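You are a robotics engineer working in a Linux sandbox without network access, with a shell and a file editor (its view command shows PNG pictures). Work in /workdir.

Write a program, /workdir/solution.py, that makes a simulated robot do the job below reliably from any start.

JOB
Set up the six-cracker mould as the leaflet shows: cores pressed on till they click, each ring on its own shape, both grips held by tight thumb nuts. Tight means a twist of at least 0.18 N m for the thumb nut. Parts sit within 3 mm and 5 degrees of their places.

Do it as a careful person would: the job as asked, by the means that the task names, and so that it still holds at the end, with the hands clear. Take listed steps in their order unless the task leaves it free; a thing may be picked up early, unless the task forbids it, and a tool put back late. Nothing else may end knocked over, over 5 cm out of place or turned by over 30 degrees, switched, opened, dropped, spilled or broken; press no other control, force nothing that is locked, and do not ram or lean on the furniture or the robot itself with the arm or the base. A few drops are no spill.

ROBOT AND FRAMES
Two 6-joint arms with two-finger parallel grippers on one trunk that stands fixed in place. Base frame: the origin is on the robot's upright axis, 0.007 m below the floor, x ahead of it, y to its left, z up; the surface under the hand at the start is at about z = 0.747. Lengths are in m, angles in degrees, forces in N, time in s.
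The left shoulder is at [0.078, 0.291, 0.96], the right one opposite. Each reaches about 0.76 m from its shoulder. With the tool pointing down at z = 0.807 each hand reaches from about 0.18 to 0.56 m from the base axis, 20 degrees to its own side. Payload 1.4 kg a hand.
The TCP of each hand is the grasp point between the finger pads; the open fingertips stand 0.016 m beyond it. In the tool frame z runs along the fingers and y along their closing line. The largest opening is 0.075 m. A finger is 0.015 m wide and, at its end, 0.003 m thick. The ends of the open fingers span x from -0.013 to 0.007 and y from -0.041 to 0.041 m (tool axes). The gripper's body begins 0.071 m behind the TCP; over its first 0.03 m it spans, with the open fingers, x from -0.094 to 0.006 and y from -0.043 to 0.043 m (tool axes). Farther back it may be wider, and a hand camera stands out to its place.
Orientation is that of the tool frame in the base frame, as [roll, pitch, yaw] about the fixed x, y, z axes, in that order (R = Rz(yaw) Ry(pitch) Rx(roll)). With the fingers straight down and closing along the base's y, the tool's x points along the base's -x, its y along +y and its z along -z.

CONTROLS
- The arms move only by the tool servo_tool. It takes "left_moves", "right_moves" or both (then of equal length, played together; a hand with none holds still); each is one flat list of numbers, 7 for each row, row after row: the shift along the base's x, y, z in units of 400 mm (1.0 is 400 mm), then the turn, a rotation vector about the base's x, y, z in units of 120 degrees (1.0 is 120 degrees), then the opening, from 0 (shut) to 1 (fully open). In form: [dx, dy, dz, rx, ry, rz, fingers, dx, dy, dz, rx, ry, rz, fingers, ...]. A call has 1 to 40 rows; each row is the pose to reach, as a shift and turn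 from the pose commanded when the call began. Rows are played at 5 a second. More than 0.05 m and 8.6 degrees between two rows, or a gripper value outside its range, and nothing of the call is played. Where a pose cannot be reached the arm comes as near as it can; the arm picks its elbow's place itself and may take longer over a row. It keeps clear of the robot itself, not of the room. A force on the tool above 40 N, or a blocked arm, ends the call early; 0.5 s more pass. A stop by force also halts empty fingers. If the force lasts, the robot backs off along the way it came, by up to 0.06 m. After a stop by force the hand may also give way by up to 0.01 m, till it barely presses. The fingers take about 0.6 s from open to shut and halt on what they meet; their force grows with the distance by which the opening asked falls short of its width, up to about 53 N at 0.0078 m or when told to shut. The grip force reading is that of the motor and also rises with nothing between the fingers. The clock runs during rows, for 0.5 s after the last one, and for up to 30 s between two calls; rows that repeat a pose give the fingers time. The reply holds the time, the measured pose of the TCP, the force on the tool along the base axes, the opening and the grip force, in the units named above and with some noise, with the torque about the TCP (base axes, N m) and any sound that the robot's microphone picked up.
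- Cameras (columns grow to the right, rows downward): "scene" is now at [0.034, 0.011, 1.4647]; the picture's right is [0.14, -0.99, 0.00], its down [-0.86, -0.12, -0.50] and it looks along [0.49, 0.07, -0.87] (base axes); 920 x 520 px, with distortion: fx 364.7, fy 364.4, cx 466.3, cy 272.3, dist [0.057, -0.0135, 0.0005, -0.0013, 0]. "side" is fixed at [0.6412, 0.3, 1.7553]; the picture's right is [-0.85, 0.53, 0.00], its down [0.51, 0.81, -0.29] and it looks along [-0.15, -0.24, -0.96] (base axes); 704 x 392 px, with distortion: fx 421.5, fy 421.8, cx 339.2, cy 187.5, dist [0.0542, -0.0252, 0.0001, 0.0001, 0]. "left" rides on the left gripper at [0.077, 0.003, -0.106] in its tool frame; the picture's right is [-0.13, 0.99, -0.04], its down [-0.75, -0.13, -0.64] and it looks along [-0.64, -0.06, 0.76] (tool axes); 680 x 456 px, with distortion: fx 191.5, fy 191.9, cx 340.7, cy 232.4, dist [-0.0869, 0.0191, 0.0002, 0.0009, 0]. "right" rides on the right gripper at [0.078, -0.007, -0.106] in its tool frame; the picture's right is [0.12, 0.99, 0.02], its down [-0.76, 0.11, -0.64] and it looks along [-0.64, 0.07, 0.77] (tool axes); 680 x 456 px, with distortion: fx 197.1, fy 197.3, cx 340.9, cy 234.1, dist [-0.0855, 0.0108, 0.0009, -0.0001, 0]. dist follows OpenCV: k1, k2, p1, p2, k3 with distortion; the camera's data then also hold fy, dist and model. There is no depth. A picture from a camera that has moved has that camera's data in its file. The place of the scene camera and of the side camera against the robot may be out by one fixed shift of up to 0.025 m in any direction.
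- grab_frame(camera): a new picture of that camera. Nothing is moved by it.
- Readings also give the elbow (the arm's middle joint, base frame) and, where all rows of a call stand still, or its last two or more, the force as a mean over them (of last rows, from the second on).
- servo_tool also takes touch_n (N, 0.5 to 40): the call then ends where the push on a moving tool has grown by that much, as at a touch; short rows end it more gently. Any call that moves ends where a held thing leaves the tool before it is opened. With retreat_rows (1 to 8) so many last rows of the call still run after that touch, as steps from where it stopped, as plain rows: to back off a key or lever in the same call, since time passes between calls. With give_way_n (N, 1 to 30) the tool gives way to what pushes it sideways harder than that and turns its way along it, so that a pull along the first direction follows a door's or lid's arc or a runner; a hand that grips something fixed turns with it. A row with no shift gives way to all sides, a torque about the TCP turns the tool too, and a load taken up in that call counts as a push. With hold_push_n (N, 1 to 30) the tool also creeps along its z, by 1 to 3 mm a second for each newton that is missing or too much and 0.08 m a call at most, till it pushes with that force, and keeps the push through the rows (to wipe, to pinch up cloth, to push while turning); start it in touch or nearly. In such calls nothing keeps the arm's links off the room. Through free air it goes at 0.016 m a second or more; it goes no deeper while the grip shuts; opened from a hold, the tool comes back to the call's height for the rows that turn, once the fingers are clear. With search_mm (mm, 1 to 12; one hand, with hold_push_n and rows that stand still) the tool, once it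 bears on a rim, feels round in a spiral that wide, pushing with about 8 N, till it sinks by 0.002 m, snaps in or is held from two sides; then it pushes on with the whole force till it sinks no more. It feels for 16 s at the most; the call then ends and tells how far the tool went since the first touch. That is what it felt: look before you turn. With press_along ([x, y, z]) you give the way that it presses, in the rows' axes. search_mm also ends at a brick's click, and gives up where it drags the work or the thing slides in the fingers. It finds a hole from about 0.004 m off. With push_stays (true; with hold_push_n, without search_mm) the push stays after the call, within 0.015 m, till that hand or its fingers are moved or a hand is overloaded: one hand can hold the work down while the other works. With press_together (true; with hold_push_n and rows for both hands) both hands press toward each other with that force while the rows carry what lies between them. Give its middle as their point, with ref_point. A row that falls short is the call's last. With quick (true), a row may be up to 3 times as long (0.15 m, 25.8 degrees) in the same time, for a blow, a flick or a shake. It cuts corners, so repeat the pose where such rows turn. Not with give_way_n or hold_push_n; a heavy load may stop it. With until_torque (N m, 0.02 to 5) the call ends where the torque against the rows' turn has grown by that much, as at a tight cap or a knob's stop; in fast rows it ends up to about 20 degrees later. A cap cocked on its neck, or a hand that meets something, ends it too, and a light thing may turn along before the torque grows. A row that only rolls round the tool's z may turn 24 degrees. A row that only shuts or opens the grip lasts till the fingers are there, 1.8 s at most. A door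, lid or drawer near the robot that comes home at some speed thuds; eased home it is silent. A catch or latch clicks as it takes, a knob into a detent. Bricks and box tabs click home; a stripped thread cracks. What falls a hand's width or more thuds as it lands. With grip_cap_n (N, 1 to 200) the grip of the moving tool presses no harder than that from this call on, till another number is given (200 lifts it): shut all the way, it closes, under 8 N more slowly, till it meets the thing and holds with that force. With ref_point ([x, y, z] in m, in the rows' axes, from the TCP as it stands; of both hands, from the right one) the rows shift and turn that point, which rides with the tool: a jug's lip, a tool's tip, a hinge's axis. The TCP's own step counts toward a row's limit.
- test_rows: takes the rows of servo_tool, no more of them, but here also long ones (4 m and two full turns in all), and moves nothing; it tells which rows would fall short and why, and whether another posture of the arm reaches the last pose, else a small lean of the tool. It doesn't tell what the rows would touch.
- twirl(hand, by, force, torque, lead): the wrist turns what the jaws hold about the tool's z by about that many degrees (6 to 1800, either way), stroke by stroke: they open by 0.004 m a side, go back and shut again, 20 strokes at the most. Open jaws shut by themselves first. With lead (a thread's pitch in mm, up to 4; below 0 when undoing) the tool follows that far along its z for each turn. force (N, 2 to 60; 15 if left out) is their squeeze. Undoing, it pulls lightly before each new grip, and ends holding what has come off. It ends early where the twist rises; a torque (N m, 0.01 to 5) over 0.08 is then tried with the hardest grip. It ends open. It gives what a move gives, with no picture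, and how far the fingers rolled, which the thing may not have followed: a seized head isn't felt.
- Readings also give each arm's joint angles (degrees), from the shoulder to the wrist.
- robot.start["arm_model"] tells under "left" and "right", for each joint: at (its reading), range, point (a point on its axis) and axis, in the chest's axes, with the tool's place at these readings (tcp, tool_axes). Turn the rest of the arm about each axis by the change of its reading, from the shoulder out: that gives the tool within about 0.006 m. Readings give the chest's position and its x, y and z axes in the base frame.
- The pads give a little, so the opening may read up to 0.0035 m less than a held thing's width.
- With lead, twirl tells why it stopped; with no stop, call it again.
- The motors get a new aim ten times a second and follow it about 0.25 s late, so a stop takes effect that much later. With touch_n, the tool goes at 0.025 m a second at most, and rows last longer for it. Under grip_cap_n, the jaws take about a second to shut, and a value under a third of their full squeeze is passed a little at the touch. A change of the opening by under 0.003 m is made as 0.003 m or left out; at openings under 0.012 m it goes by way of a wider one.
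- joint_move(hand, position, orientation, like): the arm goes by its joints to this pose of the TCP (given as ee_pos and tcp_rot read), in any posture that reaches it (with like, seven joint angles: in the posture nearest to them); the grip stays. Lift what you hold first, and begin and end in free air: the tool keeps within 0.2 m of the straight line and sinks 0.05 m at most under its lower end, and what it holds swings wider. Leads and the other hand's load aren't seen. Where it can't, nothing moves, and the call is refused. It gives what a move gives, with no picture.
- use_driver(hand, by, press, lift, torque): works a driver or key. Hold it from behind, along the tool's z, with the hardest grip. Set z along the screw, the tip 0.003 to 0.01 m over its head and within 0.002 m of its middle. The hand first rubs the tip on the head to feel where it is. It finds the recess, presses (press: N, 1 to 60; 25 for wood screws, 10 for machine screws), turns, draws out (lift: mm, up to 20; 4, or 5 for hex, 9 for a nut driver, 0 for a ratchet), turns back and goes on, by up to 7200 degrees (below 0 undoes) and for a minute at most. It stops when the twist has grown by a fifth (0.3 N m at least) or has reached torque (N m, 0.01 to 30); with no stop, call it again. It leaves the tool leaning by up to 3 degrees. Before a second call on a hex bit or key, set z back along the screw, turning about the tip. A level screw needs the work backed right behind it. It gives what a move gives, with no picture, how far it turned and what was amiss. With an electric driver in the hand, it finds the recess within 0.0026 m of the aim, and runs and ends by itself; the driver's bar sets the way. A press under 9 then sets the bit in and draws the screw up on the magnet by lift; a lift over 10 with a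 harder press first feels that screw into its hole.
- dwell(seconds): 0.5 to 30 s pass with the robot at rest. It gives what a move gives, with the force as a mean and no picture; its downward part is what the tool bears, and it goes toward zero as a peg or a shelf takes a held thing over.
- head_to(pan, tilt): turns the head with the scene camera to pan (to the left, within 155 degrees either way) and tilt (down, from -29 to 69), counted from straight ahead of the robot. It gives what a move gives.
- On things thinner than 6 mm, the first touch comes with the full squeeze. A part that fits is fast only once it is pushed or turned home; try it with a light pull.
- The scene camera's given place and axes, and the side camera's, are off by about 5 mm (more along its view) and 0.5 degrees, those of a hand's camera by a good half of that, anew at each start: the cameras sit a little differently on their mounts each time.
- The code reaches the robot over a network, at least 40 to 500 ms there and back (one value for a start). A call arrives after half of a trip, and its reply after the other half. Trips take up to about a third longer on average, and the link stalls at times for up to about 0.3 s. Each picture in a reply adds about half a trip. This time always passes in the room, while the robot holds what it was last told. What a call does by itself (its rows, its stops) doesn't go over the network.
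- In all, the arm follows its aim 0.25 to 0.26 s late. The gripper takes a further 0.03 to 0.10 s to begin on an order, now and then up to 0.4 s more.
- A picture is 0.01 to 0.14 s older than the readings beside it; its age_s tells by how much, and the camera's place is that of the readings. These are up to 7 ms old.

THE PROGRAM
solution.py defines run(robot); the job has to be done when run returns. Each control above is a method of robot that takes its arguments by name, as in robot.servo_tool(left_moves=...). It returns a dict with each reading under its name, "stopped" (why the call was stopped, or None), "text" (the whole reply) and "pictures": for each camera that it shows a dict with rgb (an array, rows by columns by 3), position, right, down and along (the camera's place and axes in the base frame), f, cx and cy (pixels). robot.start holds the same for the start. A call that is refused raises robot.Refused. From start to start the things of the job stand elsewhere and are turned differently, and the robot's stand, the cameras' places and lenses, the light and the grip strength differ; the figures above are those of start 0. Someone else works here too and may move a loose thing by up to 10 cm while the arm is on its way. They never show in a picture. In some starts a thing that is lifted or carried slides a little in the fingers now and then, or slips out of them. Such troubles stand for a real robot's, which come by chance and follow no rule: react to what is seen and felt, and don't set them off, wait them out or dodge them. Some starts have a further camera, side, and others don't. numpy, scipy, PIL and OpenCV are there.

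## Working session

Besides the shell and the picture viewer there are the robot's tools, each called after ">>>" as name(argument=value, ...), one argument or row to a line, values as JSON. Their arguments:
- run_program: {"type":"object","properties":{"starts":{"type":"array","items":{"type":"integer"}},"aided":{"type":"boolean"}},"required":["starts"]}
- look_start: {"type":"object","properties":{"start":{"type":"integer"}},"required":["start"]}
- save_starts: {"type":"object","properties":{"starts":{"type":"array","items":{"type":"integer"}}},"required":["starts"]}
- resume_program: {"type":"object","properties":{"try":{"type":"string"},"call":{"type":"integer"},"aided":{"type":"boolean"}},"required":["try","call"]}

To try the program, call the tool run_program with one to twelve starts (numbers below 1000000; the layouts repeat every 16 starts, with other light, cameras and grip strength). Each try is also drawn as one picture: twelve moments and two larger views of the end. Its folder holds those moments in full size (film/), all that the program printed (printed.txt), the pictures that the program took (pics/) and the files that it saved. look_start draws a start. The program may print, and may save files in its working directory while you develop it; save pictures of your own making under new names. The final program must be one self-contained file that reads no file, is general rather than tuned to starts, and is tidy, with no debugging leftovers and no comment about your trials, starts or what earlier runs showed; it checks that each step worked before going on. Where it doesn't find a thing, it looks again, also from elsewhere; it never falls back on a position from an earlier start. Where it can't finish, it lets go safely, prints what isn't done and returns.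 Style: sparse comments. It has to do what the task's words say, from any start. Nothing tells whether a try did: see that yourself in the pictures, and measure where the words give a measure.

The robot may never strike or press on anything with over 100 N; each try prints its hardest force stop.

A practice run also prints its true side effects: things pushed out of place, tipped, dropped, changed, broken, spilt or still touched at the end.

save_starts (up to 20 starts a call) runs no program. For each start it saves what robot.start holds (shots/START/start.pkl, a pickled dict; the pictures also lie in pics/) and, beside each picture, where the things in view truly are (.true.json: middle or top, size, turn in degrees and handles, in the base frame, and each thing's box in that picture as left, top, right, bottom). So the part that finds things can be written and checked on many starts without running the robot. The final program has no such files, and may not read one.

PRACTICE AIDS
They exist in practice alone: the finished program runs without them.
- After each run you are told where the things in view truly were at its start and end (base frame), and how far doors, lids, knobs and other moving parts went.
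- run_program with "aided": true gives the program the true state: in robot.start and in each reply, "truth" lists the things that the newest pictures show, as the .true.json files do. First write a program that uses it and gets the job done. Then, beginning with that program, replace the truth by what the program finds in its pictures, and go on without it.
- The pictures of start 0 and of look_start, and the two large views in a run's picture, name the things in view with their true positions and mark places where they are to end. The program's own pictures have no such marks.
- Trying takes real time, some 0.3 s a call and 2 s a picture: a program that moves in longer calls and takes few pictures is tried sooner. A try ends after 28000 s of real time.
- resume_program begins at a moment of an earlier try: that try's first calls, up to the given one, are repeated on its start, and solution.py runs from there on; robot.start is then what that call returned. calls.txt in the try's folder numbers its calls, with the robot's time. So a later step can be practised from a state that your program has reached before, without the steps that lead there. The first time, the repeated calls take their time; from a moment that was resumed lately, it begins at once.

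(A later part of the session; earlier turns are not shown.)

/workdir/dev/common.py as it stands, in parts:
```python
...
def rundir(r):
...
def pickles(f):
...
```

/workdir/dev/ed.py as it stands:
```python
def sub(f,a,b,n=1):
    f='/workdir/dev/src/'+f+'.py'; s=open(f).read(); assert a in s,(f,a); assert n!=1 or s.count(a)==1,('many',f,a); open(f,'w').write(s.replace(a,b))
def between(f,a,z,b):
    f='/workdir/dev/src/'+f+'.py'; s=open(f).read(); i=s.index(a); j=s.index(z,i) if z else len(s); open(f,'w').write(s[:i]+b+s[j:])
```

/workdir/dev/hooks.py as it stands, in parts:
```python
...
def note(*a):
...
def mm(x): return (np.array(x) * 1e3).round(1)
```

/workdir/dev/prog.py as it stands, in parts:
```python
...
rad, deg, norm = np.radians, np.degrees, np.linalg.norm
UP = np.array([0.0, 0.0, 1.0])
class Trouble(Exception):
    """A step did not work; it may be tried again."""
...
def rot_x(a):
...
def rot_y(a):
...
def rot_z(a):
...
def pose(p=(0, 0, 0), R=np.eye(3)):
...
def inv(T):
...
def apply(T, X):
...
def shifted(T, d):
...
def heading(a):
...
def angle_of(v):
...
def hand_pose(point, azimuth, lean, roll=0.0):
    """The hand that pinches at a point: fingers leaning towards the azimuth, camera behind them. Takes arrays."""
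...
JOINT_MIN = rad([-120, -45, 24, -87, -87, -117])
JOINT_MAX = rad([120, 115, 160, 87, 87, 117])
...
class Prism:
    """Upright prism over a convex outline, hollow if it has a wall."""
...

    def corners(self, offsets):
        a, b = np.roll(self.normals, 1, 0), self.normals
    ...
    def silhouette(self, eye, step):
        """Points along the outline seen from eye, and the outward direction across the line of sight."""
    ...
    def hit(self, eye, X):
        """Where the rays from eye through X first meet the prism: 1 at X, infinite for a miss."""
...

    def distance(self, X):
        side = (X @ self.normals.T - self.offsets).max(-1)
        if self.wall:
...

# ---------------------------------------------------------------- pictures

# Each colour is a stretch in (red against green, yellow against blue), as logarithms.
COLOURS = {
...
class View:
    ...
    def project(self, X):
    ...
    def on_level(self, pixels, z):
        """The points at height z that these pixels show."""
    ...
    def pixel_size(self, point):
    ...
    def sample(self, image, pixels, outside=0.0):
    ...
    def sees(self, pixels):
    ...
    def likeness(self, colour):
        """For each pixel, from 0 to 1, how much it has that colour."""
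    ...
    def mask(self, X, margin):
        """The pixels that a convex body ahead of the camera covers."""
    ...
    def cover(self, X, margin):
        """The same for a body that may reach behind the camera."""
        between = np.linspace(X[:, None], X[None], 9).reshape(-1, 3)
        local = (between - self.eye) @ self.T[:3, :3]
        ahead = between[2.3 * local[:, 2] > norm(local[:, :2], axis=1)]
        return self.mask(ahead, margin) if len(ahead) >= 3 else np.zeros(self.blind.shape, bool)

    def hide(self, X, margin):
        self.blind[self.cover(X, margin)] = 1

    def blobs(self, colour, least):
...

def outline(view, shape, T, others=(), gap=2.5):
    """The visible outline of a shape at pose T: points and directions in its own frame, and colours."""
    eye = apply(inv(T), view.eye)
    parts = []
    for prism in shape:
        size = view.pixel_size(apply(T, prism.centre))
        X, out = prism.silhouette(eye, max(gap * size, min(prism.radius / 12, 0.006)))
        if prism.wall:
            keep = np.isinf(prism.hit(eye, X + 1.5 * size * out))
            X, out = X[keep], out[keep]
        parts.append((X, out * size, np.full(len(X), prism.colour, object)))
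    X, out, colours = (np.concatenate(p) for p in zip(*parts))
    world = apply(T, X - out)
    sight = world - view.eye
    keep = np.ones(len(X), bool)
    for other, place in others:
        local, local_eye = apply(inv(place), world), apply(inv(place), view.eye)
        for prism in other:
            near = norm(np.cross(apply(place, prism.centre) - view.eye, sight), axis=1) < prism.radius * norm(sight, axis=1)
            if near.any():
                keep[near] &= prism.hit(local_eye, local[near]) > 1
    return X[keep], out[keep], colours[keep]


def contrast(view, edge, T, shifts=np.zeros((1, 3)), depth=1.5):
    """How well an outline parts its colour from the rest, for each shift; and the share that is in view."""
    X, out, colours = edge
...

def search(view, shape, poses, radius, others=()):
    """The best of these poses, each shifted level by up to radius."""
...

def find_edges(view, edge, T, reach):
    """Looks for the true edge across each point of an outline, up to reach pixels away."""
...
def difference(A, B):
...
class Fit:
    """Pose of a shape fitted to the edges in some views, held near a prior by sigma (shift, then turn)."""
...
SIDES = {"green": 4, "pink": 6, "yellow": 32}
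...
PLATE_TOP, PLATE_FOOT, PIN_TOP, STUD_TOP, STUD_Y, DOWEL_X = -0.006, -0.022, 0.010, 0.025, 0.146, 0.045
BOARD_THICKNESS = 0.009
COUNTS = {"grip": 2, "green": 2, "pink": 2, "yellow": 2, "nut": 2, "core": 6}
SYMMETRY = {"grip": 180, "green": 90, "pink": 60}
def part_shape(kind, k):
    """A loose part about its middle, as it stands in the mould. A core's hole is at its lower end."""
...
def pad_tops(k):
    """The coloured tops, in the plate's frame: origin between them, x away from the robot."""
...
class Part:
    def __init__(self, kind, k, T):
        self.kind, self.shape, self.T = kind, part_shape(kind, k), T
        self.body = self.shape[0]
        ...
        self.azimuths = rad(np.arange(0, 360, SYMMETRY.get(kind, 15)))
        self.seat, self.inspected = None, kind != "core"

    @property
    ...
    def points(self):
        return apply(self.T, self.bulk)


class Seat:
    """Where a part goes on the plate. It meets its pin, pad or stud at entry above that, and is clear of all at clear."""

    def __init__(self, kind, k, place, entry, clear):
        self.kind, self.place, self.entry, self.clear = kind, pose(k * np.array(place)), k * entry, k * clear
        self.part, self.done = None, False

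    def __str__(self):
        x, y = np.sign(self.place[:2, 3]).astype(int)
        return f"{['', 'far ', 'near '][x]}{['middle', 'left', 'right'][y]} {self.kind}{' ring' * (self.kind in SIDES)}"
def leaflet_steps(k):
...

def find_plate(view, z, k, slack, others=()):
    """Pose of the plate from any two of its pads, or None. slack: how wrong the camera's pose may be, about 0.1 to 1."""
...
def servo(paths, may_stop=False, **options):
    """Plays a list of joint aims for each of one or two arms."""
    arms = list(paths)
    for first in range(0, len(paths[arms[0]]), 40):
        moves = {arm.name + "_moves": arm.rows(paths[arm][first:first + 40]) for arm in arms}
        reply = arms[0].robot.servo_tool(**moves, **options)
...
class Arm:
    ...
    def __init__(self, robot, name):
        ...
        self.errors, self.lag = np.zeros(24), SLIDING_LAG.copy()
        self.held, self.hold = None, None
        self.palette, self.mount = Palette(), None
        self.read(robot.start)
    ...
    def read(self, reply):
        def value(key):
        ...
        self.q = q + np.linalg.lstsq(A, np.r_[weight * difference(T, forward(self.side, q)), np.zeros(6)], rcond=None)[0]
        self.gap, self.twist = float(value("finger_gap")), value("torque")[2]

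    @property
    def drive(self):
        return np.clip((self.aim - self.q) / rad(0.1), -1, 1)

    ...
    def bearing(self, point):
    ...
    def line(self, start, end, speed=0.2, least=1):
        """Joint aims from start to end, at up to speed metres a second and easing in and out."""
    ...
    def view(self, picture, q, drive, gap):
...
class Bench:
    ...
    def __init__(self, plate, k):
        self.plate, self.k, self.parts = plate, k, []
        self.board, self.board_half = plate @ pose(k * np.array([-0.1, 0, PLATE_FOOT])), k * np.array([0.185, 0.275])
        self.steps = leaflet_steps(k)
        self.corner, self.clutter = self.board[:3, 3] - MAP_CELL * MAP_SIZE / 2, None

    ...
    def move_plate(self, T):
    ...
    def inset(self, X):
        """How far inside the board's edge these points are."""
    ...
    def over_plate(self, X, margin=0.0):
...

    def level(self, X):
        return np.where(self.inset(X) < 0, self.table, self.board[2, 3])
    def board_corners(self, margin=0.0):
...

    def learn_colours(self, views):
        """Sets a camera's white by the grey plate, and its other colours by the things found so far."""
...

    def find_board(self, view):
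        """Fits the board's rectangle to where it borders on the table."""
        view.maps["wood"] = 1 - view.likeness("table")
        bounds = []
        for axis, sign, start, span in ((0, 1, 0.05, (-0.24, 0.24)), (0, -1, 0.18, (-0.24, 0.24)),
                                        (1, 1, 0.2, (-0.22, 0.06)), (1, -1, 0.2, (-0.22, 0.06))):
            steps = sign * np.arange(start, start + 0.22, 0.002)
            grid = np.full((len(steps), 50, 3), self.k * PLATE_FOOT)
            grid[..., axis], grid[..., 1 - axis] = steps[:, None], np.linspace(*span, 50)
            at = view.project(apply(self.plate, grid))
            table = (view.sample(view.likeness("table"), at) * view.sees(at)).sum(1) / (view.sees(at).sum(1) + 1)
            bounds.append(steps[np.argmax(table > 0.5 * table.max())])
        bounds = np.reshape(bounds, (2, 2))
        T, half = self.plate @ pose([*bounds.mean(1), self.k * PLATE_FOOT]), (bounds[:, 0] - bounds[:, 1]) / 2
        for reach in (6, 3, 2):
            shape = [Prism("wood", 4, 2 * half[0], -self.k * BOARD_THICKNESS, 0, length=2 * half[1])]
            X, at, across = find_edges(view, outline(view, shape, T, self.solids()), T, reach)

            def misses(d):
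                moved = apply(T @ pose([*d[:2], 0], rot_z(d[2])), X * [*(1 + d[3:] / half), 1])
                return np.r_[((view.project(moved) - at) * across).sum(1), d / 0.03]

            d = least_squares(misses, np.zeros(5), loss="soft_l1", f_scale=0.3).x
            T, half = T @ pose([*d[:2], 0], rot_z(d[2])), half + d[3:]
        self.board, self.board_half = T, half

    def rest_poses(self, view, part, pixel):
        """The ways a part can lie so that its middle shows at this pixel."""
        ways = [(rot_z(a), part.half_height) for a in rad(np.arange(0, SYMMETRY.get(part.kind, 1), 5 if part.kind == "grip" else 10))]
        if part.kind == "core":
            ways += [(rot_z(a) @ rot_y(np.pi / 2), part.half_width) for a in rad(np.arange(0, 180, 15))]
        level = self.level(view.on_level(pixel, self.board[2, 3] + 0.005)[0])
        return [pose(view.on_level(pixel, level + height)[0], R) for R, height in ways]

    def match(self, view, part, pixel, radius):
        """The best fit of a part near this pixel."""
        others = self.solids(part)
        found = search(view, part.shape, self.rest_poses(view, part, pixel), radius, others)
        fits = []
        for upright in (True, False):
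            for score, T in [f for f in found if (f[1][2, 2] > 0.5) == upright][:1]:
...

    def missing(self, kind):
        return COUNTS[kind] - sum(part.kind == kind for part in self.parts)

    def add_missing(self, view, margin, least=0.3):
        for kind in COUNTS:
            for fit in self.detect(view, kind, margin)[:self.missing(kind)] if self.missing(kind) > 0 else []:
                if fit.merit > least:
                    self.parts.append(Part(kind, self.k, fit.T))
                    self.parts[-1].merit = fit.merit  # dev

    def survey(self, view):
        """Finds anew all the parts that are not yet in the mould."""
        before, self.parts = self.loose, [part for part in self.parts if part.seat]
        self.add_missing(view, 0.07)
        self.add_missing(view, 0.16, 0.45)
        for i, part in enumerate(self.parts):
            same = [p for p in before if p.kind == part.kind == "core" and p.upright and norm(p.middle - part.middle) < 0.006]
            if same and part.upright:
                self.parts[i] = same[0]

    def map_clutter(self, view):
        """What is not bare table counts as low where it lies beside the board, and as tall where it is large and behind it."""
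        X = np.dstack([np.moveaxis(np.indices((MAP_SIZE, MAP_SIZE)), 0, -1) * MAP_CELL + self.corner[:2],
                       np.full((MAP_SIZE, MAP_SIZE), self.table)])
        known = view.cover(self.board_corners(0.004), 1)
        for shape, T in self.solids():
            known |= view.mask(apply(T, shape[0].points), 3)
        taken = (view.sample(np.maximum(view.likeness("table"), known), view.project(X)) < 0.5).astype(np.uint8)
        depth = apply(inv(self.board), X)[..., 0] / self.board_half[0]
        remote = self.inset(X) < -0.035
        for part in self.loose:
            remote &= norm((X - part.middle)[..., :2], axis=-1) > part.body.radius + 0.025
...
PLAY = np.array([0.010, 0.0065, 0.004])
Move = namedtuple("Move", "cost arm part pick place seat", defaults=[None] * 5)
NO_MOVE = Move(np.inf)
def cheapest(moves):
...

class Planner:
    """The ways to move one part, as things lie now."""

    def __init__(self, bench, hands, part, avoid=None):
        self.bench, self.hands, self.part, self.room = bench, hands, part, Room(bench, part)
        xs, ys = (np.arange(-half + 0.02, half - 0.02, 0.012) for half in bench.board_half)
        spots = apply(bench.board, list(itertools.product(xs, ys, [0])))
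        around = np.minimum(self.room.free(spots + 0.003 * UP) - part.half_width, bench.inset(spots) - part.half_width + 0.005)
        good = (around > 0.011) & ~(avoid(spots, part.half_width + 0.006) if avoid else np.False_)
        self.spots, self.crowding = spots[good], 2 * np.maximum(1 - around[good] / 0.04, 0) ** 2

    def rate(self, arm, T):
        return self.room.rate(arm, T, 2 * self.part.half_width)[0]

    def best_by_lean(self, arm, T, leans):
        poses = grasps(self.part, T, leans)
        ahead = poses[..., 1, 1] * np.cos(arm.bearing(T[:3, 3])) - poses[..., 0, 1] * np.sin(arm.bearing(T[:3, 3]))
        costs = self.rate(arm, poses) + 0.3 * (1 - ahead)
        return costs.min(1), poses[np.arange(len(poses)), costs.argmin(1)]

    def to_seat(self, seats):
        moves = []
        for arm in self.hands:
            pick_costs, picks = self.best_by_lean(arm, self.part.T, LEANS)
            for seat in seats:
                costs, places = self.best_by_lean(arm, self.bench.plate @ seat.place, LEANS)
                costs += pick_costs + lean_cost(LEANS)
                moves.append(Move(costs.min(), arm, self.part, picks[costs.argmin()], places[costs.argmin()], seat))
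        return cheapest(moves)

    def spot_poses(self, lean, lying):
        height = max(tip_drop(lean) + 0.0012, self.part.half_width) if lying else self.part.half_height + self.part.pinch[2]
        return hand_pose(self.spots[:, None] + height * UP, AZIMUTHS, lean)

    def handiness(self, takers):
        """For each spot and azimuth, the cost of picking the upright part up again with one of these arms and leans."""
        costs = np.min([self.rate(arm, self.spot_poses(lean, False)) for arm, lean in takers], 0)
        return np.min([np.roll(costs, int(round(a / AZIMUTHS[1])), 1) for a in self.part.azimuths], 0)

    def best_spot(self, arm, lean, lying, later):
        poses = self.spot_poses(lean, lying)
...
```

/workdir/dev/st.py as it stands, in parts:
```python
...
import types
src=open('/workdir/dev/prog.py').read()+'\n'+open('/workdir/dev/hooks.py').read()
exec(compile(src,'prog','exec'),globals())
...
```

View /workdir/dev/t.png

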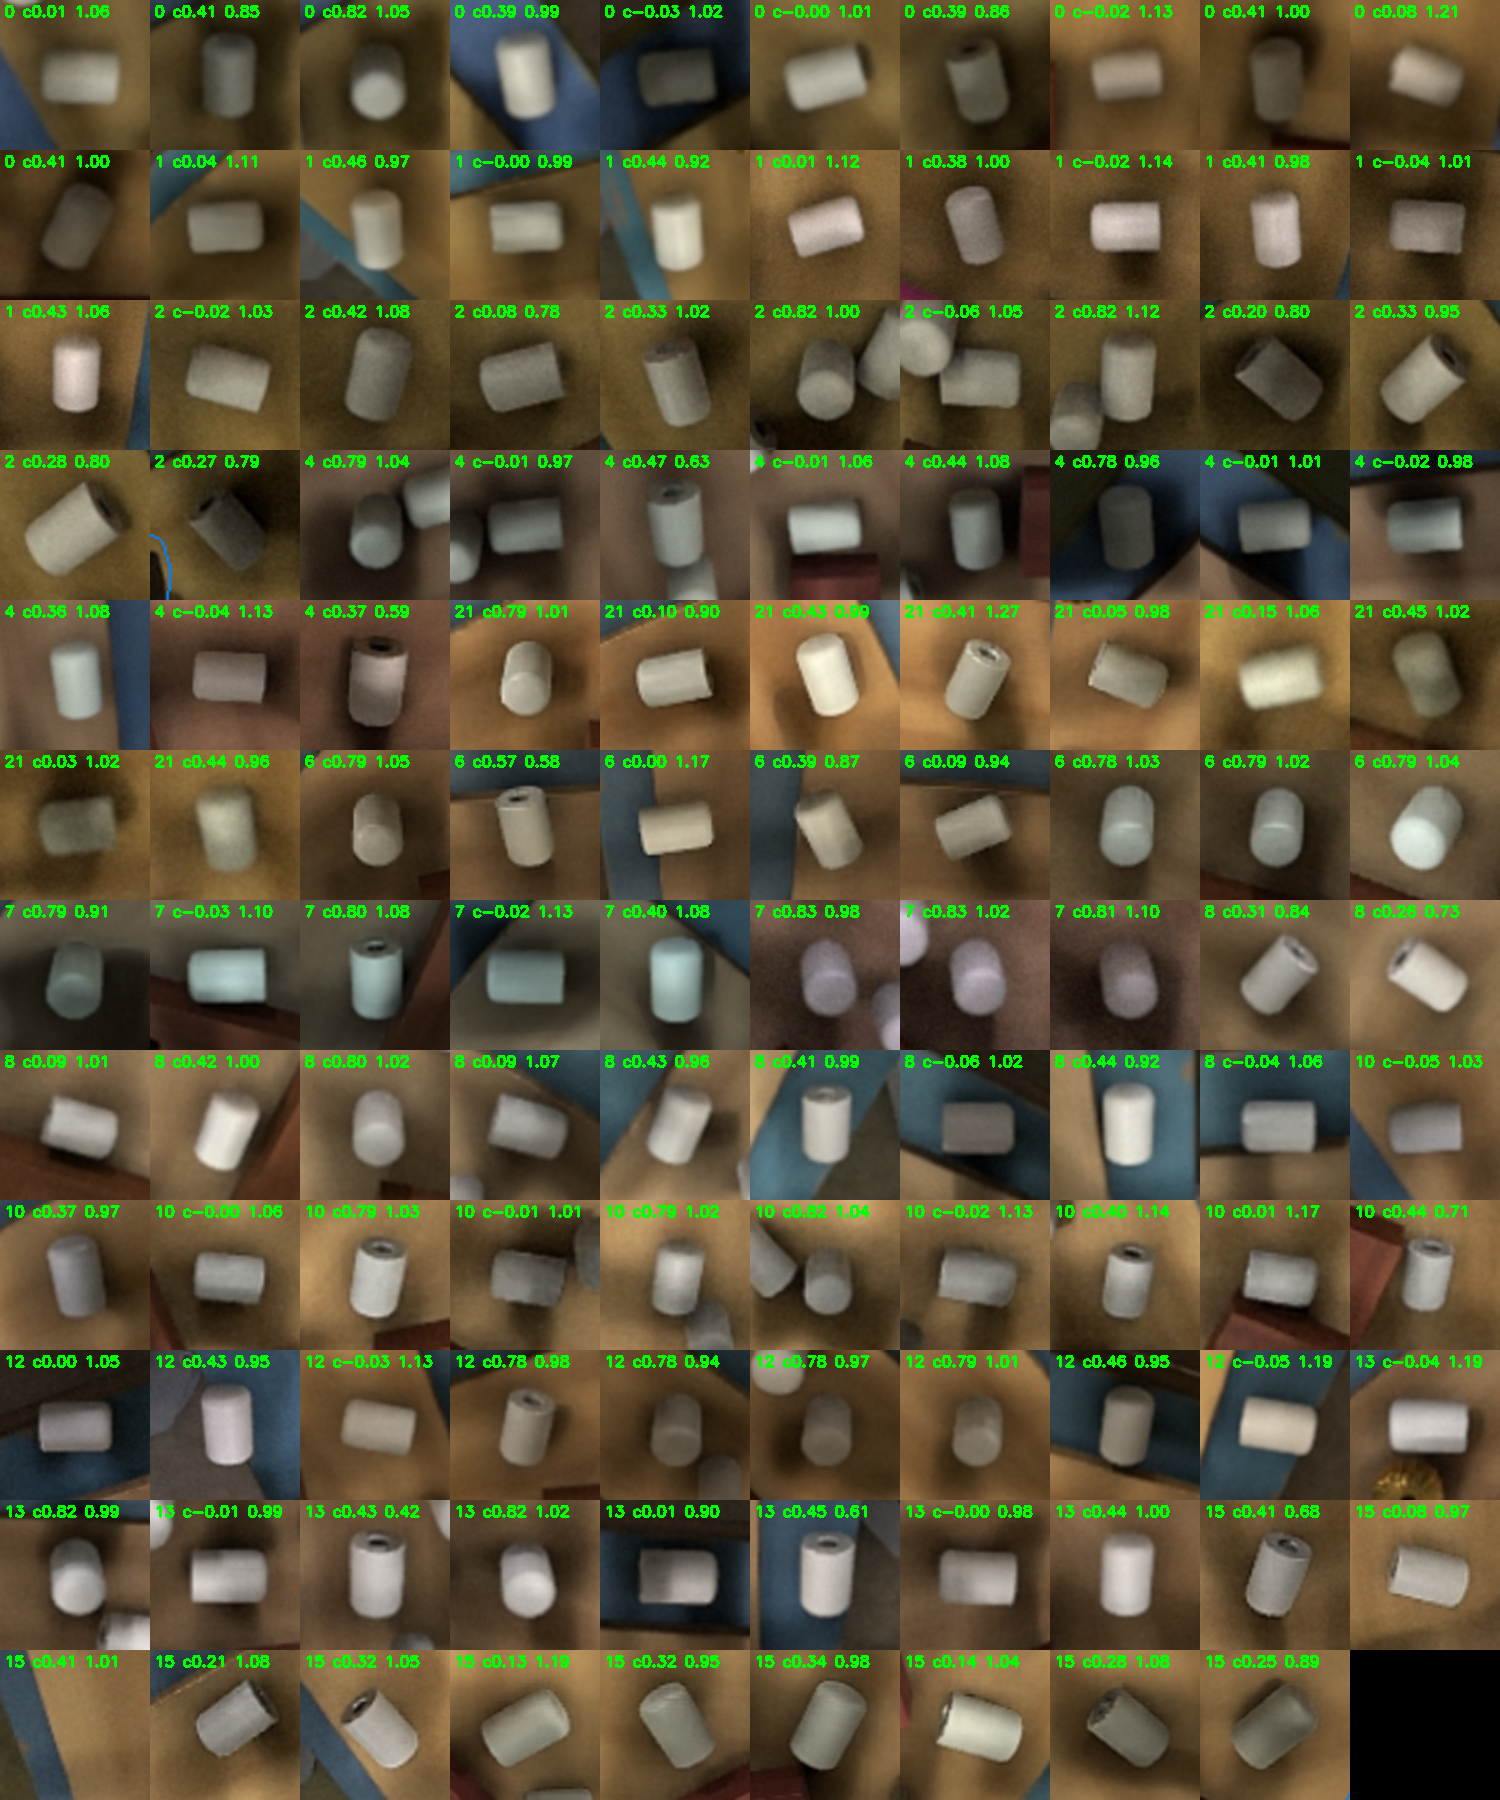

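```bash
cd /workdir && cat > dev/build.py <<'E'
import glob,sys,os
src=''.join(open(f).read() for f in sorted(glob.glob('/workdir/dev/src/*.py')))
open('/workdir/dev/prog.py','w').write(src+'\ndef note(*a): pass\ndef mm(x): return (np.array(x)*1e3).round(1)\ndef snap(*a,**k): pass\n')
if len(sys.argv)>1:
    if sys.argv[1]=='final': open('/workdir/solution.py','w').write(''.join(l for l in src.splitlines(True) if not l.rstrip().endswith('# dev')))
    else: open('/workdir/solution.py','w').write(src+'\n\n'+open('/workdir/dev/hooks.py').read()+'\n\n'+open(f'/workdir/dev/exp/{sys.argv[1]}.py').read().replace('@ARG',(sys.argv+[''])[2]))
E
cat > /tmp/e1.py <<'E'
import sys; sys.path.insert(0,'/workdir/dev')
from ed import *
between('b_vision','def outline(','def contrast(','''def outline(view, shape, T, others=(), gap=2.5):
    """The visible outline of a shape at pose T: points and directions in its own frame, and colours."""
    eye = apply(inv(T), view.eye)
    parts = []
    for prism in shape:
        size = view.pixel_size(apply(T, prism.centre))
        X, out = prism.silhouette(eye, max(gap * size, min(prism.radius / 12, 0.006)))
        if prism.wall:
            keep = np.isinf(prism.hit(eye, X + 1.5 * size * out))
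            X, out = X[keep], out[keep]
        parts.append((X, out * size, np.full(len(X), prism.colour, object), np.full(len(X), id(prism))))
    X, out, colours, owners = (np.concatenate(p) for p in zip(*parts))
    world = apply(T, X - out)
    sight = world - view.eye
    keep = np.ones(len(X), bool)
    for other, place in [(shape, T), *others]:
        local, local_eye = apply(inv(place), world), apply(inv(place), view.eye)
        for prism in other:
            near = norm(np.cross(apply(place, prism.centre) - view.eye, sight), axis=1) < prism.radius * norm(sight, axis=1)
            near &= owners != id(prism)
            if near.any():
                keep[near] &= prism.hit(local_eye, local[near]) > 1
    return X[keep], out[keep], colours[keep]


''')
between('b_vision','def search(','def find_edges(','''def disc(radius, step, heights=(0,)):
    axis = np.arange(-np.ceil(radius / step), np.ceil(radius / step) + 1) * step
    return np.array([(x, y, z) for x in axis for y in axis for z in heights if np.hypot(x, y) <= radius + step / 2])


def search(views, shape, poses, radius, others=()):
    """These poses, each at its best shift of up to radius, the best first."""
    size = views[0].pixel_size(poses[0][:3, 3])
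    step = max(1.5 * size, radius / 10)
    shifts = disc(radius, step, (0, -0.002, 0.002, -0.004, 0.004) if len(views) > 1 else (0,))
    found = []
    for T in poses:
        scores = np.mean([contrast(v, outline(v, shape, T, others, 4), T, shifts, max(1.5, 0.8 * step / size))[0] for v in views], 0)
        found.append((scores.max(), shifted(T, shifts[scores.argmax()])))
    return sorted(found, key=lambda f: -f[0])


''')
sub('c_parts','''    def __init__(self, kind, k, T):
        self.kind, self.shape, self.T = kind, part_shape(kind, k), T''','''    """A part to be put in. It is inspected once it is known which way up it lies, and verified once a hand has seen it."""

    def __init__(self, kind, k, T):
        self.kind, self.shape, self.T = kind, part_shape(kind, k), T''')
sub('c_parts','''        self.seat, self.inspected = None, kind != "core"
''','''        self.seat, self.inspected, self.verified, self.failures = None, kind != "core", False, 0
''')
sub('b_vision','''    def corners(self, offsets):''','''    def moved(self, d):
        return Prism(self.colour, len(self.normals), 2 * self.offsets[0], self.low + d[2], self.high + d[2], self.wall,
                     2 * self.offsets[1], d[:2], angle_of(self.normals[0]))

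    def corners(self, offsets):''')
between('b_vision','''
    def distance(self, X):''','''

# ---------------------------------------------------------------- pictures''','')
sub('f_bench','''    def learn_colours(self, views):''','''    def landmarks(self):
        """What shows where the plate is: its bare pads, and the rings and grips that sit on it."""
        rings, grips = self.steps[1:3]
        shape = [pad for pad, seat in zip(pad_tops(self.k), rings) if not seat.done]
        return shape + [seat.part.body.moved(seat.place[:3, 3]) for seat in rings + grips if seat.done]

    def fit_plate(self, view, sigma, reaches, start=None):
        others = [(p.shape, p.T) for p in self.parts if not (p.seat and p.seat.done) or p.kind in ("core", "nut")]
        fit = Fit([view], self.landmarks(), self.plate if start is None else start, sigma, others, reaches)
        snap(view, [(self.landmarks(), fit.T)], f'plate {fit.count} {fit.merit:.2f}')  # dev
        return fit

    def track_plate(self, view):
        """Finds the plate again near where it was."""
        poses = [self.plate @ pose(R=rot_z(a)) for a in rad(np.arange(-12, 13, 2))]
        start = search([view], self.landmarks(), poses, 0.04)[0][1]
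        fit = self.fit_plate(view, [0.01, 0.01, 1e-5, 1e-5, 1e-5, 0.05], (3, 2, 2), start)
        if fit.merit < 0.25:
            fit = find_plate(view, self.plate[2, 3], self.k, 0.15)
        if not fit:
            raise Trouble("the plate is not to be seen")
        note('plate', mm(difference(fit.T, self.plate)), round(fit.merit, 2))  # dev
        self.move_plate(fit.T)

    def learn_colours(self, views):''')
between('f_bench','    def find_board(','    def missing(','''    def find_board(self, view):
        """Finds where the table begins on each side of the plate."""
        bounds = []
        for axis, sign, start, span in ((0, 1, 0.05, (-0.24, 0.24)), (0, -1, 0.18, (-0.24, 0.24)),
                                        (1, 1, 0.2, (-0.22, 0.06)), (1, -1, 0.2, (-0.22, 0.06))):
            steps = sign * np.arange(start, start + 0.22, 0.002)
            grid = np.full((len(steps), 50, 3), self.k * PLATE_FOOT)
            grid[..., axis], grid[..., 1 - axis] = steps[:, None], np.linspace(*span, 50)
            at = view.project(apply(self.plate, grid))
            table = (view.sample(view.likeness("table"), at) * view.sees(at)).sum(1) / (view.sees(at).sum(1) + 1)
            bounds.append(steps[np.argmax(table > 0.5 * table.max())])
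        bounds = np.reshape(bounds, (2, 2))
        self.board, self.board_half = self.plate @ pose([*bounds.mean(1), self.k * PLATE_FOOT]), (bounds[:, 0] - bounds[:, 1]) / 2
        self.fit_board(view, 0.03)

    def fit_board(self, view, size_sigma=1e-5):
        """Fits the board's rectangle to where it borders on the table."""
        view.maps["wood"] = 1 - view.likeness("table")
        T, half = self.board, self.board_half
        for reach in (9, 6, 3, 2):
            shape = [Prism("wood", 4, 2 * half[0], -self.k * BOARD_THICKNESS, 0, length=2 * half[1])]
            X, at, across = find_edges(view, outline(view, shape, T, self.solids()), T, reach)

            def misses(d):
                moved = apply(T @ pose([*d[:2], 0], rot_z(d[2])), X * [*(1 + d[3:] / half), 1])
                return np.r_[((view.project(moved) - at) * across).sum(1), d[:3] / 0.03, d[3:] / size_sigma]

            d = least_squares(misses, np.zeros(5), loss="soft_l1", f_scale=0.3, x_scale="jac").x
            T, half = T @ pose([*d[:2], 0], rot_z(d[2])), half + d[3:]
        self.board, self.board_half = T, half

    def resting(self, view, part, pixel, R):
        """The pose of a part that rests, turned by R, with its middle at this pixel."""
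        height = part.half_height if abs(R[2, 2]) > 0.5 else part.half_width
        level = self.level(view.on_level(pixel, self.board[2, 3] + height)[0])
        return pose(view.on_level(pixel, level + height)[0], R)

    def rest_sigma(self, part, T, views):
        """How freely a part may lie: flat, unless it is astride the board's edge."""
        astride = self.inset(apply(T, part.body.points)).max() > -0.003 and self.inset(T[:3, 3]) < (0.018 if part.kind in SIDES else 0.005)
        return [0.01, 0.01, 0.004, 0.2, 0.2, 0.5] if astride else [0.01, 0.01, 0.0025 if len(views) > 1 else 0.0004, 0.003, 0.003, 0.5]

    def match(self, views, part, pixel, radius):
        """The best fit of a part near this pixel of the first view."""
        others = self.solids(part)
        found = search(views, part.shape, [self.resting(views[0], part, pixel, R) for R in part.attitudes()], radius, others)
        fits = []
        for lying in (False, True):
            for score, T in [f for f in found if (abs(f[1][2, 2]) < 0.5) == lying][:1]:
                if score > 0.2:
                    reaches = (4, 3, 2) if views[0].pixel_size(T[:3, 3]) < 0.0015 else (2, 2)
                    fits.append(Fit(views, part.shape, T, self.rest_sigma(part, T, views), others, reaches))
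        return max(fits, key=lambda f: f.merit, default=None)

    def align(self, view, point):
        """Shifts the parts round a point together to where this camera sees them, then fits each."""
        near = [part for part in self.loose if part.T is not None and norm(part.middle - point) < part.body.radius + 0.085]
        shifts = disc(0.012, 0.0015)
        scores = -5 * norm(shifts, axis=1)
        for part in near:
            scores += contrast(view, outline(view, part.shape, part.T, self.solids(part), 4), part.T, shifts, 2.5)[0]
        note('  align', len(near), mm(shifts[scores.argmax()]))  # dev
        for part in near:
            part.T = shifted(part.T, shifts[scores.argmax()])
        for part in near:
            if part.inspected:
                fit = Fit([view], part.shape, part.T, [0.002, 0.002, 1e-4, 1e-3, 1e-3, 0.1], self.solids(part), (3, 2))
                part.T = fit.T if fit.merit > 0.55 else part.T

    def detect(self, view, kind, margin):
        """Fits of this kind of part to all that the known things leave unexplained, the best first."""
        part, fits = Part(kind, self.k, None), []
        free = view.cover(self.board_corners(margin), 0) & (view.blind == 0) & (view.likeness(part.body.colour) > 0.5)
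        for shape, T in self.solids():
            free &= ~view.cover(apply(T, shape[0].points), 1)
        for _ in range(3):
            known = len(fits)
            solid = free.astype(np.uint8)
            if not part.body.wall:
                solid = cv2.morphologyEx(solid, cv2.MORPH_OPEN, np.ones((3, 3), np.uint8))
            for left, top, width, height, area in cv2.connectedComponentsWithStats(solid)[2][1:]:
                pixel = (left + (width - 1) / 2, top + (height - 1) / 2)
                size = view.pixel_size(view.on_level(pixel, self.board[2, 3])[0])
                if area * size ** 2 < 0.2 * part.body.radius * part.half_width:
                    continue
                fit = self.match([view], part, pixel, min(abs(size * max(width, height) / 2 - part.body.radius) + 0.008, 0.07))
                apart = fit and all(norm(fit.T[:3, 3] - other.T[:3, 3]) > 1.6 * part.half_width for other in fits + self.parts)
                if apart and fit.merit > 0.3 and not self.over_plate(fit.T[:3, 3]):
                    fits.append(fit)
                    free &= ~view.mask(apply(fit.T, part.body.points), 1)
                else:
                    free[top:top + height, left:left + width] &= width * height > 2500
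            if len(fits) == known:
                break
        return sorted(fits, key=lambda f: -f.merit)

''')
between('f_bench','    def add_missing(','    def map_clutter(','''    def add_missing(self, view, margin, least=0.3):
        for kind in COUNTS:
            for fit in self.detect(view, kind, margin) if self.missing(kind) else []:
                doubted = any(norm(fit.T[:3, 3] - place) < 0.015 for place in self.phantoms)
                if fit.merit > (0.6 if doubted else least) and self.missing(kind):
                    self.parts.append(Part(kind, self.k, fit.T))
                    self.parts[-1].merit = fit.merit  # dev

    def survey(self, view):
        """Finds the loose parts anew. What a hand has seen from near by stands unless this picture tells otherwise."""
        before, self.parts = self.loose, [part for part in self.parts if part.seat]
        self.add_missing(view, 0.07)
        self.add_missing(view, 0.16, 0.45)
        found = self.loose
        for old, new in sorted(itertools.product(before, found), key=lambda pair: norm(pair[0].middle - pair[1].middle)):
            if old in before and new in found and old.kind == new.kind and norm(old.middle - new.middle) < 0.013:
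                before.remove(old)
                found.remove(new)
                self.parts[self.parts.index(new)] = old
                old.inspected &= not old.lying
                if not old.verified or not old.inspected:
                    old.T = new.T
        for old in before:
            old.inspected = old.kind != "core"
            if self.missing(old.kind):
                self.parts.append(old)

''')
sub('f_bench','''        self.plate, self.k, self.parts = plate, k, []''','''        self.plate, self.k, self.parts, self.phantoms = plate, k, [], []''')
sub('b_vision','''        """The same for a body that may reach behind the camera."""
        between = np.linspace(X[:, None], X[None], 9).reshape(-1, 3)
        local = (between - self.eye) @ self.T[:3, :3]
        ahead = between[2.3 * local[:, 2] > norm(local[:, :2], axis=1)]
        return self.mask(ahead, margin) if len(ahead) >= 3 else np.zeros(self.blind.shape, bool)
''','''        """The same for a body that may reach behind the camera."""
        def ahead(points):
            local = (points - self.eye) @ self.T[:3, :3]
            return points[2.3 * local[:, 2] > norm(local[:, :2], axis=1)]

        if len(ahead(X)) < len(X):
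            X = ahead(np.linspace(X[:, None], X[None], 9).reshape(-1, 3))
        return self.mask(X, margin) if len(X) >= 3 else np.zeros(self.blind.shape, bool)
''')
sub('c_parts','''        return apply(self.T, self.bulk)
''','''        return apply(self.T, self.bulk)

    def attitudes(self):
        """The ways in which it may rest, as far as is known."""
        if not self.inspected:
            return [np.eye(3)] + [rot_z(a) @ rot_y(np.pi / 2) for a in rad(np.arange(0, 180, 15))]
        if self.kind != "core":
            return [rot_z(a) for a in rad(np.arange(0, SYMMETRY.get(self.kind, 1), 5 if self.kind == "grip" else 10))]
        if self.lying:
            return [rot_z(angle_of(self.T[:, 2]) + a) @ rot_y(np.pi / 2) for a in rad(np.arange(-45, 46, 15))]
        return [rot_x(0 if self.upright else np.pi)]
''')
sub('c_parts','''def find_plate(''','''def hole_darkness(view, core):
    """Which end of a core the camera sees, how squarely, and how much darker than its rim the middle of that end is."""
    eye = apply(inv(core.T), view.eye)
    end = np.sign(eye[2])
    circle = np.array([heading(a) for a in rad(np.arange(0, 360, 30))]) * core.half_width
    middles = disc(0.003, 0.0007)[:, None] + end * core.half_height * UP
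    inner, rim = (view.sample(view.rgb, view.project(apply(core.T, middles + X))).mean(-1) + 5
                  for X in (np.vstack([0.1 * circle, 0.22 * circle]), 0.65 * circle))
    return end, (abs(eye[2]) - core.half_height) / norm(eye), 1 - (inner.mean(1) / np.percentile(rim, 20, axis=1)).min()


def find_plate(''')
sub('d_arm','''    arms = list(paths)
''','''    arms = list(paths)
    paths = {arm: np.clip(paths[arm], JOINT_MIN + 0.005, JOINT_MAX - 0.005) for arm in arms}
''')
sub('d_arm','''        self.held, self.hold = None, None
''','''        self.held, self.hold, self.sounds = None, None, []
''')
sub('d_arm','''value("torque")[2]
''','''value("torque")[2]
        self.sounds += [line for line in reply["text"].splitlines() if line.startswith("heard")]
        if self.held:
            self.held.T = self.tool @ self.hold
''')
sub('g_plan','"cost arm part pick place seat", defaults=[None] * 5','"cost arm part lean pick place seat", defaults=[None] * 6')
between('g_plan','class Planner:',None,'''class Planner:
    """The ways to move one part, as things lie now."""

    def __init__(self, bench, hands, part):
        self.bench, self.hands, self.part, self.room = bench, hands, part, Room(bench, part)
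        xs, ys = (np.arange(-half + 0.024, half - 0.02, 0.016) for half in bench.board_half)
        spots = apply(bench.board, list(itertools.product(xs, ys, [0])))
        around = np.minimum(self.room.free(spots + 0.003 * UP), bench.inset(spots)) - part.half_width
        good = (around > 0.011) & ~bench.in_lane(spots, part) & (norm((spots - part.middle)[:, :2], axis=1) > 0.02 * (part.failures > 0))
        self.spots = spots[good]
        self.spot_costs = 2 * np.maximum(1 - around[good] / 0.045, 0) ** 2 + norm(self.spots - part.middle, axis=1)
        self.whim = np.random.default_rng(part.failures)

    def rate(self, arm, T):
        """After failures some chance enters, so that another way gets tried."""
        costs = self.room.rate(arm, T, 2 * self.part.half_width)[0]
        return costs + 0.5 * min(self.part.failures, 3) * self.whim.random(costs.shape)

    def best_by_lean(self, arm, T, leans):
        poses = grasps(self.part, T, leans)
        ahead = poses[..., 1, 1] * np.cos(arm.bearing(T[:3, 3])) - poses[..., 0, 1] * np.sin(arm.bearing(T[:3, 3]))
        costs = self.rate(arm, poses) + 0.3 * (1 - ahead)
        return costs.min(1), poses[np.arange(len(poses)), costs.argmin(1)]

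    def seatings(self, seats):
        """For each arm and lean, the best way into one of the seats, as yet without a pick."""
        for arm in self.hands:
            ways = [(*self.best_by_lean(arm, self.bench.plate @ seat.place, LEANS), seat) for seat in seats]
            for i, lean in enumerate(LEANS):
                move = cheapest(Move(costs[i] + lean_cost(lean), arm, self.part, lean, None, places[i], seat) for costs, places, seat in ways)
                if move.cost < np.inf:
                    yield move

    def to_seat(self, seats):
        moves = []
        for move in self.seatings(seats):
            (cost,), (pick,) = self.best_by_lean(move.arm, self.part.T, move.lean)
            moves.append(move._replace(cost=move.cost + cost, pick=pick))
        return cheapest(moves)

    def spot_poses(self, lean, lying):
        height = max(tip_drop(lean) + 0.0012, self.part.half_width) if lying else self.part.half_height + self.part.pinch[2]
        return hand_pose(self.spots[:, None] + height * UP, AZIMUTHS, lean)

    def handiness(self, seats):
        """For each spot and azimuth, the cost of bringing the upright part from there into a seat."""
        seatings = sorted(self.seatings(seats), key=lambda move: move.cost)
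        takers = [move for arm in self.hands for move in [m for m in seatings if m.arm is arm][:2]]
        takers = takers or [Move(0, arm, lean=rad(40)) for arm in self.hands]
        costs = np.min([move.cost + self.rate(move.arm, self.spot_poses(move.lean, False)) for move in takers], 0)
        return np.min([np.roll(costs, int(round(a / AZIMUTHS[1])), 1) for a in self.part.azimuths], 0)

    def best_spot(self, arm, lean, lying, later=0):
        poses = self.spot_poses(lean, lying)
        costs = self.rate(arm, poses) + later + self.spot_costs[:, None]
        if self.part.kind == "grip":
            axis = self.spots[:, None, None] + np.linspace(-0.055, 0.055, 7)[:, None] * [[heading(a)] for a in AZIMUTHS]
            costs[np.minimum(self.room.free(axis + 0.003 * UP), self.bench.inset(axis)).min(-1) < 0.024] = np.inf
        return (costs.min(), poses.reshape(-1, 4, 4)[costs.argmin()]) if costs.size else (np.inf, None)

    def to_spot(self, seats):
        """A move to a free spot on the board that leaves the part upright, or a step nearer to that."""
        later = np.minimum(self.handiness(seats), 8)
        if self.part.lying:
            return cheapest(move for arm in self.hands for move in self.uprightings(arm, later))
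        moves = []
        for arm in self.hands:
            leans = LEANS[[0, 2, 4, 6, 8, 9, 10]] if self.part.upright else rad([45, 50])
            for lean, cost, pick in zip(leans, *self.best_by_lean(arm, self.part.T, leans)):
                if cost < np.inf:
                    more, place = self.best_spot(arm, lean, False, later) if self.part.upright else self.best_spot(arm, rad(-25), True)
                    moves.append(Move(cost + more + lean_cost(lean), arm, self.part, lean, pick, place))
        return cheapest(moves)

    def uprightings(self, arm, later):
        """The hand swings a lying part most of the way up and it rocks the rest; failing that, it is first turned round."""
        leans = np.arange(-40, 56, 5)
        picks = grasps(self.part, self.part.T, rad(leans))
        stand = functools.cache(lambda lean: self.best_spot(arm, rad(lean), False, later))
        steep = functools.cache(lambda: np.min([self.rate(hand, self.spot_poses(rad(45), True)) for hand in self.hands], 0))
        for (i, flipped), cost in np.ndenumerate(self.rate(arm, picks)):
            if cost == np.inf:
                continue
            move = Move(cost, arm, self.part, rad(leans[i]), picks[i, flipped])
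            for rest in (0, 5, 10, 15):
                lean = leans[i] + (90 - rest) * (1 if flipped else -1)
                if -40 <= lean <= 50:
                    yield move._replace(cost=cost + stand(lean)[0] + (rest / 14) ** 2, place=stand(lean)[1])
            if leans[i] in (-20, 0, 15, 30):
                more, place = self.best_spot(arm, move.lean, True, np.roll(steep(), flipped * len(AZIMUTHS) // 2, 1))
                yield move._replace(cost=5 + later.min(initial=8) + cost + more + lean_cost(move.lean) / 4, place=place)
''')
sub('f_bench','''    def level(self, X):''','''    def in_lane(self, X, part):
        """Whether this part, at these points, would be in the way when the plate is drawn up and shoves the grips ahead."""
        x, y, _ = np.moveaxis(apply(inv(self.plate), X), -1, 0)
        margin = part.half_width + (0.005 if part.kind in SIDES else 0.02)
        return (self.draw > 0) & (abs(y) < 0.16 * self.k + margin) & (-x < 0.085 * self.k + self.draw + 0.06 + margin)

    def level(self, X):''')
sub('f_bench','''        self.steps = leaflet_steps(k)
''','''        self.steps, self.draw = leaflet_steps(k), 0.0
''')
E
python3 /tmp/e1.py && git mv dev/src/h_job.py dev/src/h_cell.py 2>/dev/null || mv dev/src/h_job.py dev/src/h_cell.py; grep -h "heard" runs/014*/notes.txt | head -3; python3 - <<'E'
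import sys; sys.path.insert(0,'dev')
from common import *
L=pickles(rundir('17')+'/log.pkl')
print(L[0][3].keys()); 
for l in L:
    if l[2].get('search_mm'): print(l[3]['text'])
E
```

```text
press 80 20 [ 1.  -0.3 -0.9] tilt 1.0 yaw 17.0 None ['heard: snap']
dict_keys(['stopped', 'text', 't', 'left_ee_pos', 'left_tcp_rot', 'left_contact_force', 'left_mean force', 'left_torque', 'left_finger_gap', 'left_gripper_force', 'left_joint angles', 'left_elbow', 'right_ee_pos', 'right_tcp_rot', 'right_contact_force', 'right_mean force', 'right_torque', 'right_finger_gap', 'right_gripper_force', 'right_joint angles', 'right_elbow', 'chest position', 'chest axes', 'head pan, tilt', 'truth', 'arm_model'])
t: 192.1
left_ee_pos: [0.3559, 0.3085, 1.1245]
left_tcp_rot: [179.6, 40.4, -178.6]
left_contact_force: [-0.7, -0.6, 0.0]
left_mean force: [1.76, -0.76, 2.12]
left_torque: [0.01, 0.01, -0.01]
left_finger_gap: 0.0401
left_gripper_force: 0.0
left_joint angles: [-1.4, -14.9, 0.0, 90.0, 64.4, 90.4, 0.0]
left_elbow: [0.0119, 0.2991, 1.215]
right_ee_pos: [0.506, -0.1049, 0.8195]
right_tcp_rot: [-176.7, 20.5, -75.8]
right_contact_force: [0.8, 0.3, 0.6]
right_mean force: [-1.13, -0.21, 7.67]
right_torque: [-0.03, 0.12, 0.0]
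right_finger_gap: 0.0235
right_gripper_force: 52.9
right_joint angles: [21.8, 50.3, 0.0, 68.3, 55.1, 70.1, -80.7]
right_elbow: [0.2669, -0.2171, 1.1279]
right joints allow a turn about the tool's z of: [200.0, -30.0]
the right tool went since the first touch: [-0.0007, 0.0005, -0.0058]
chest position: [-0.0, 0.0, 0.9599]
chest axes: [[1.0, 0.0, 0.0], [0.0, 1.0, 0.0], [0.0, 0.0, 1.0]]
head pan, tilt: [3.1, 54.9]
stopped in row 3 (right hand): it sank and bears again, or is held from two sides; the commanded pose is now the measured one
```

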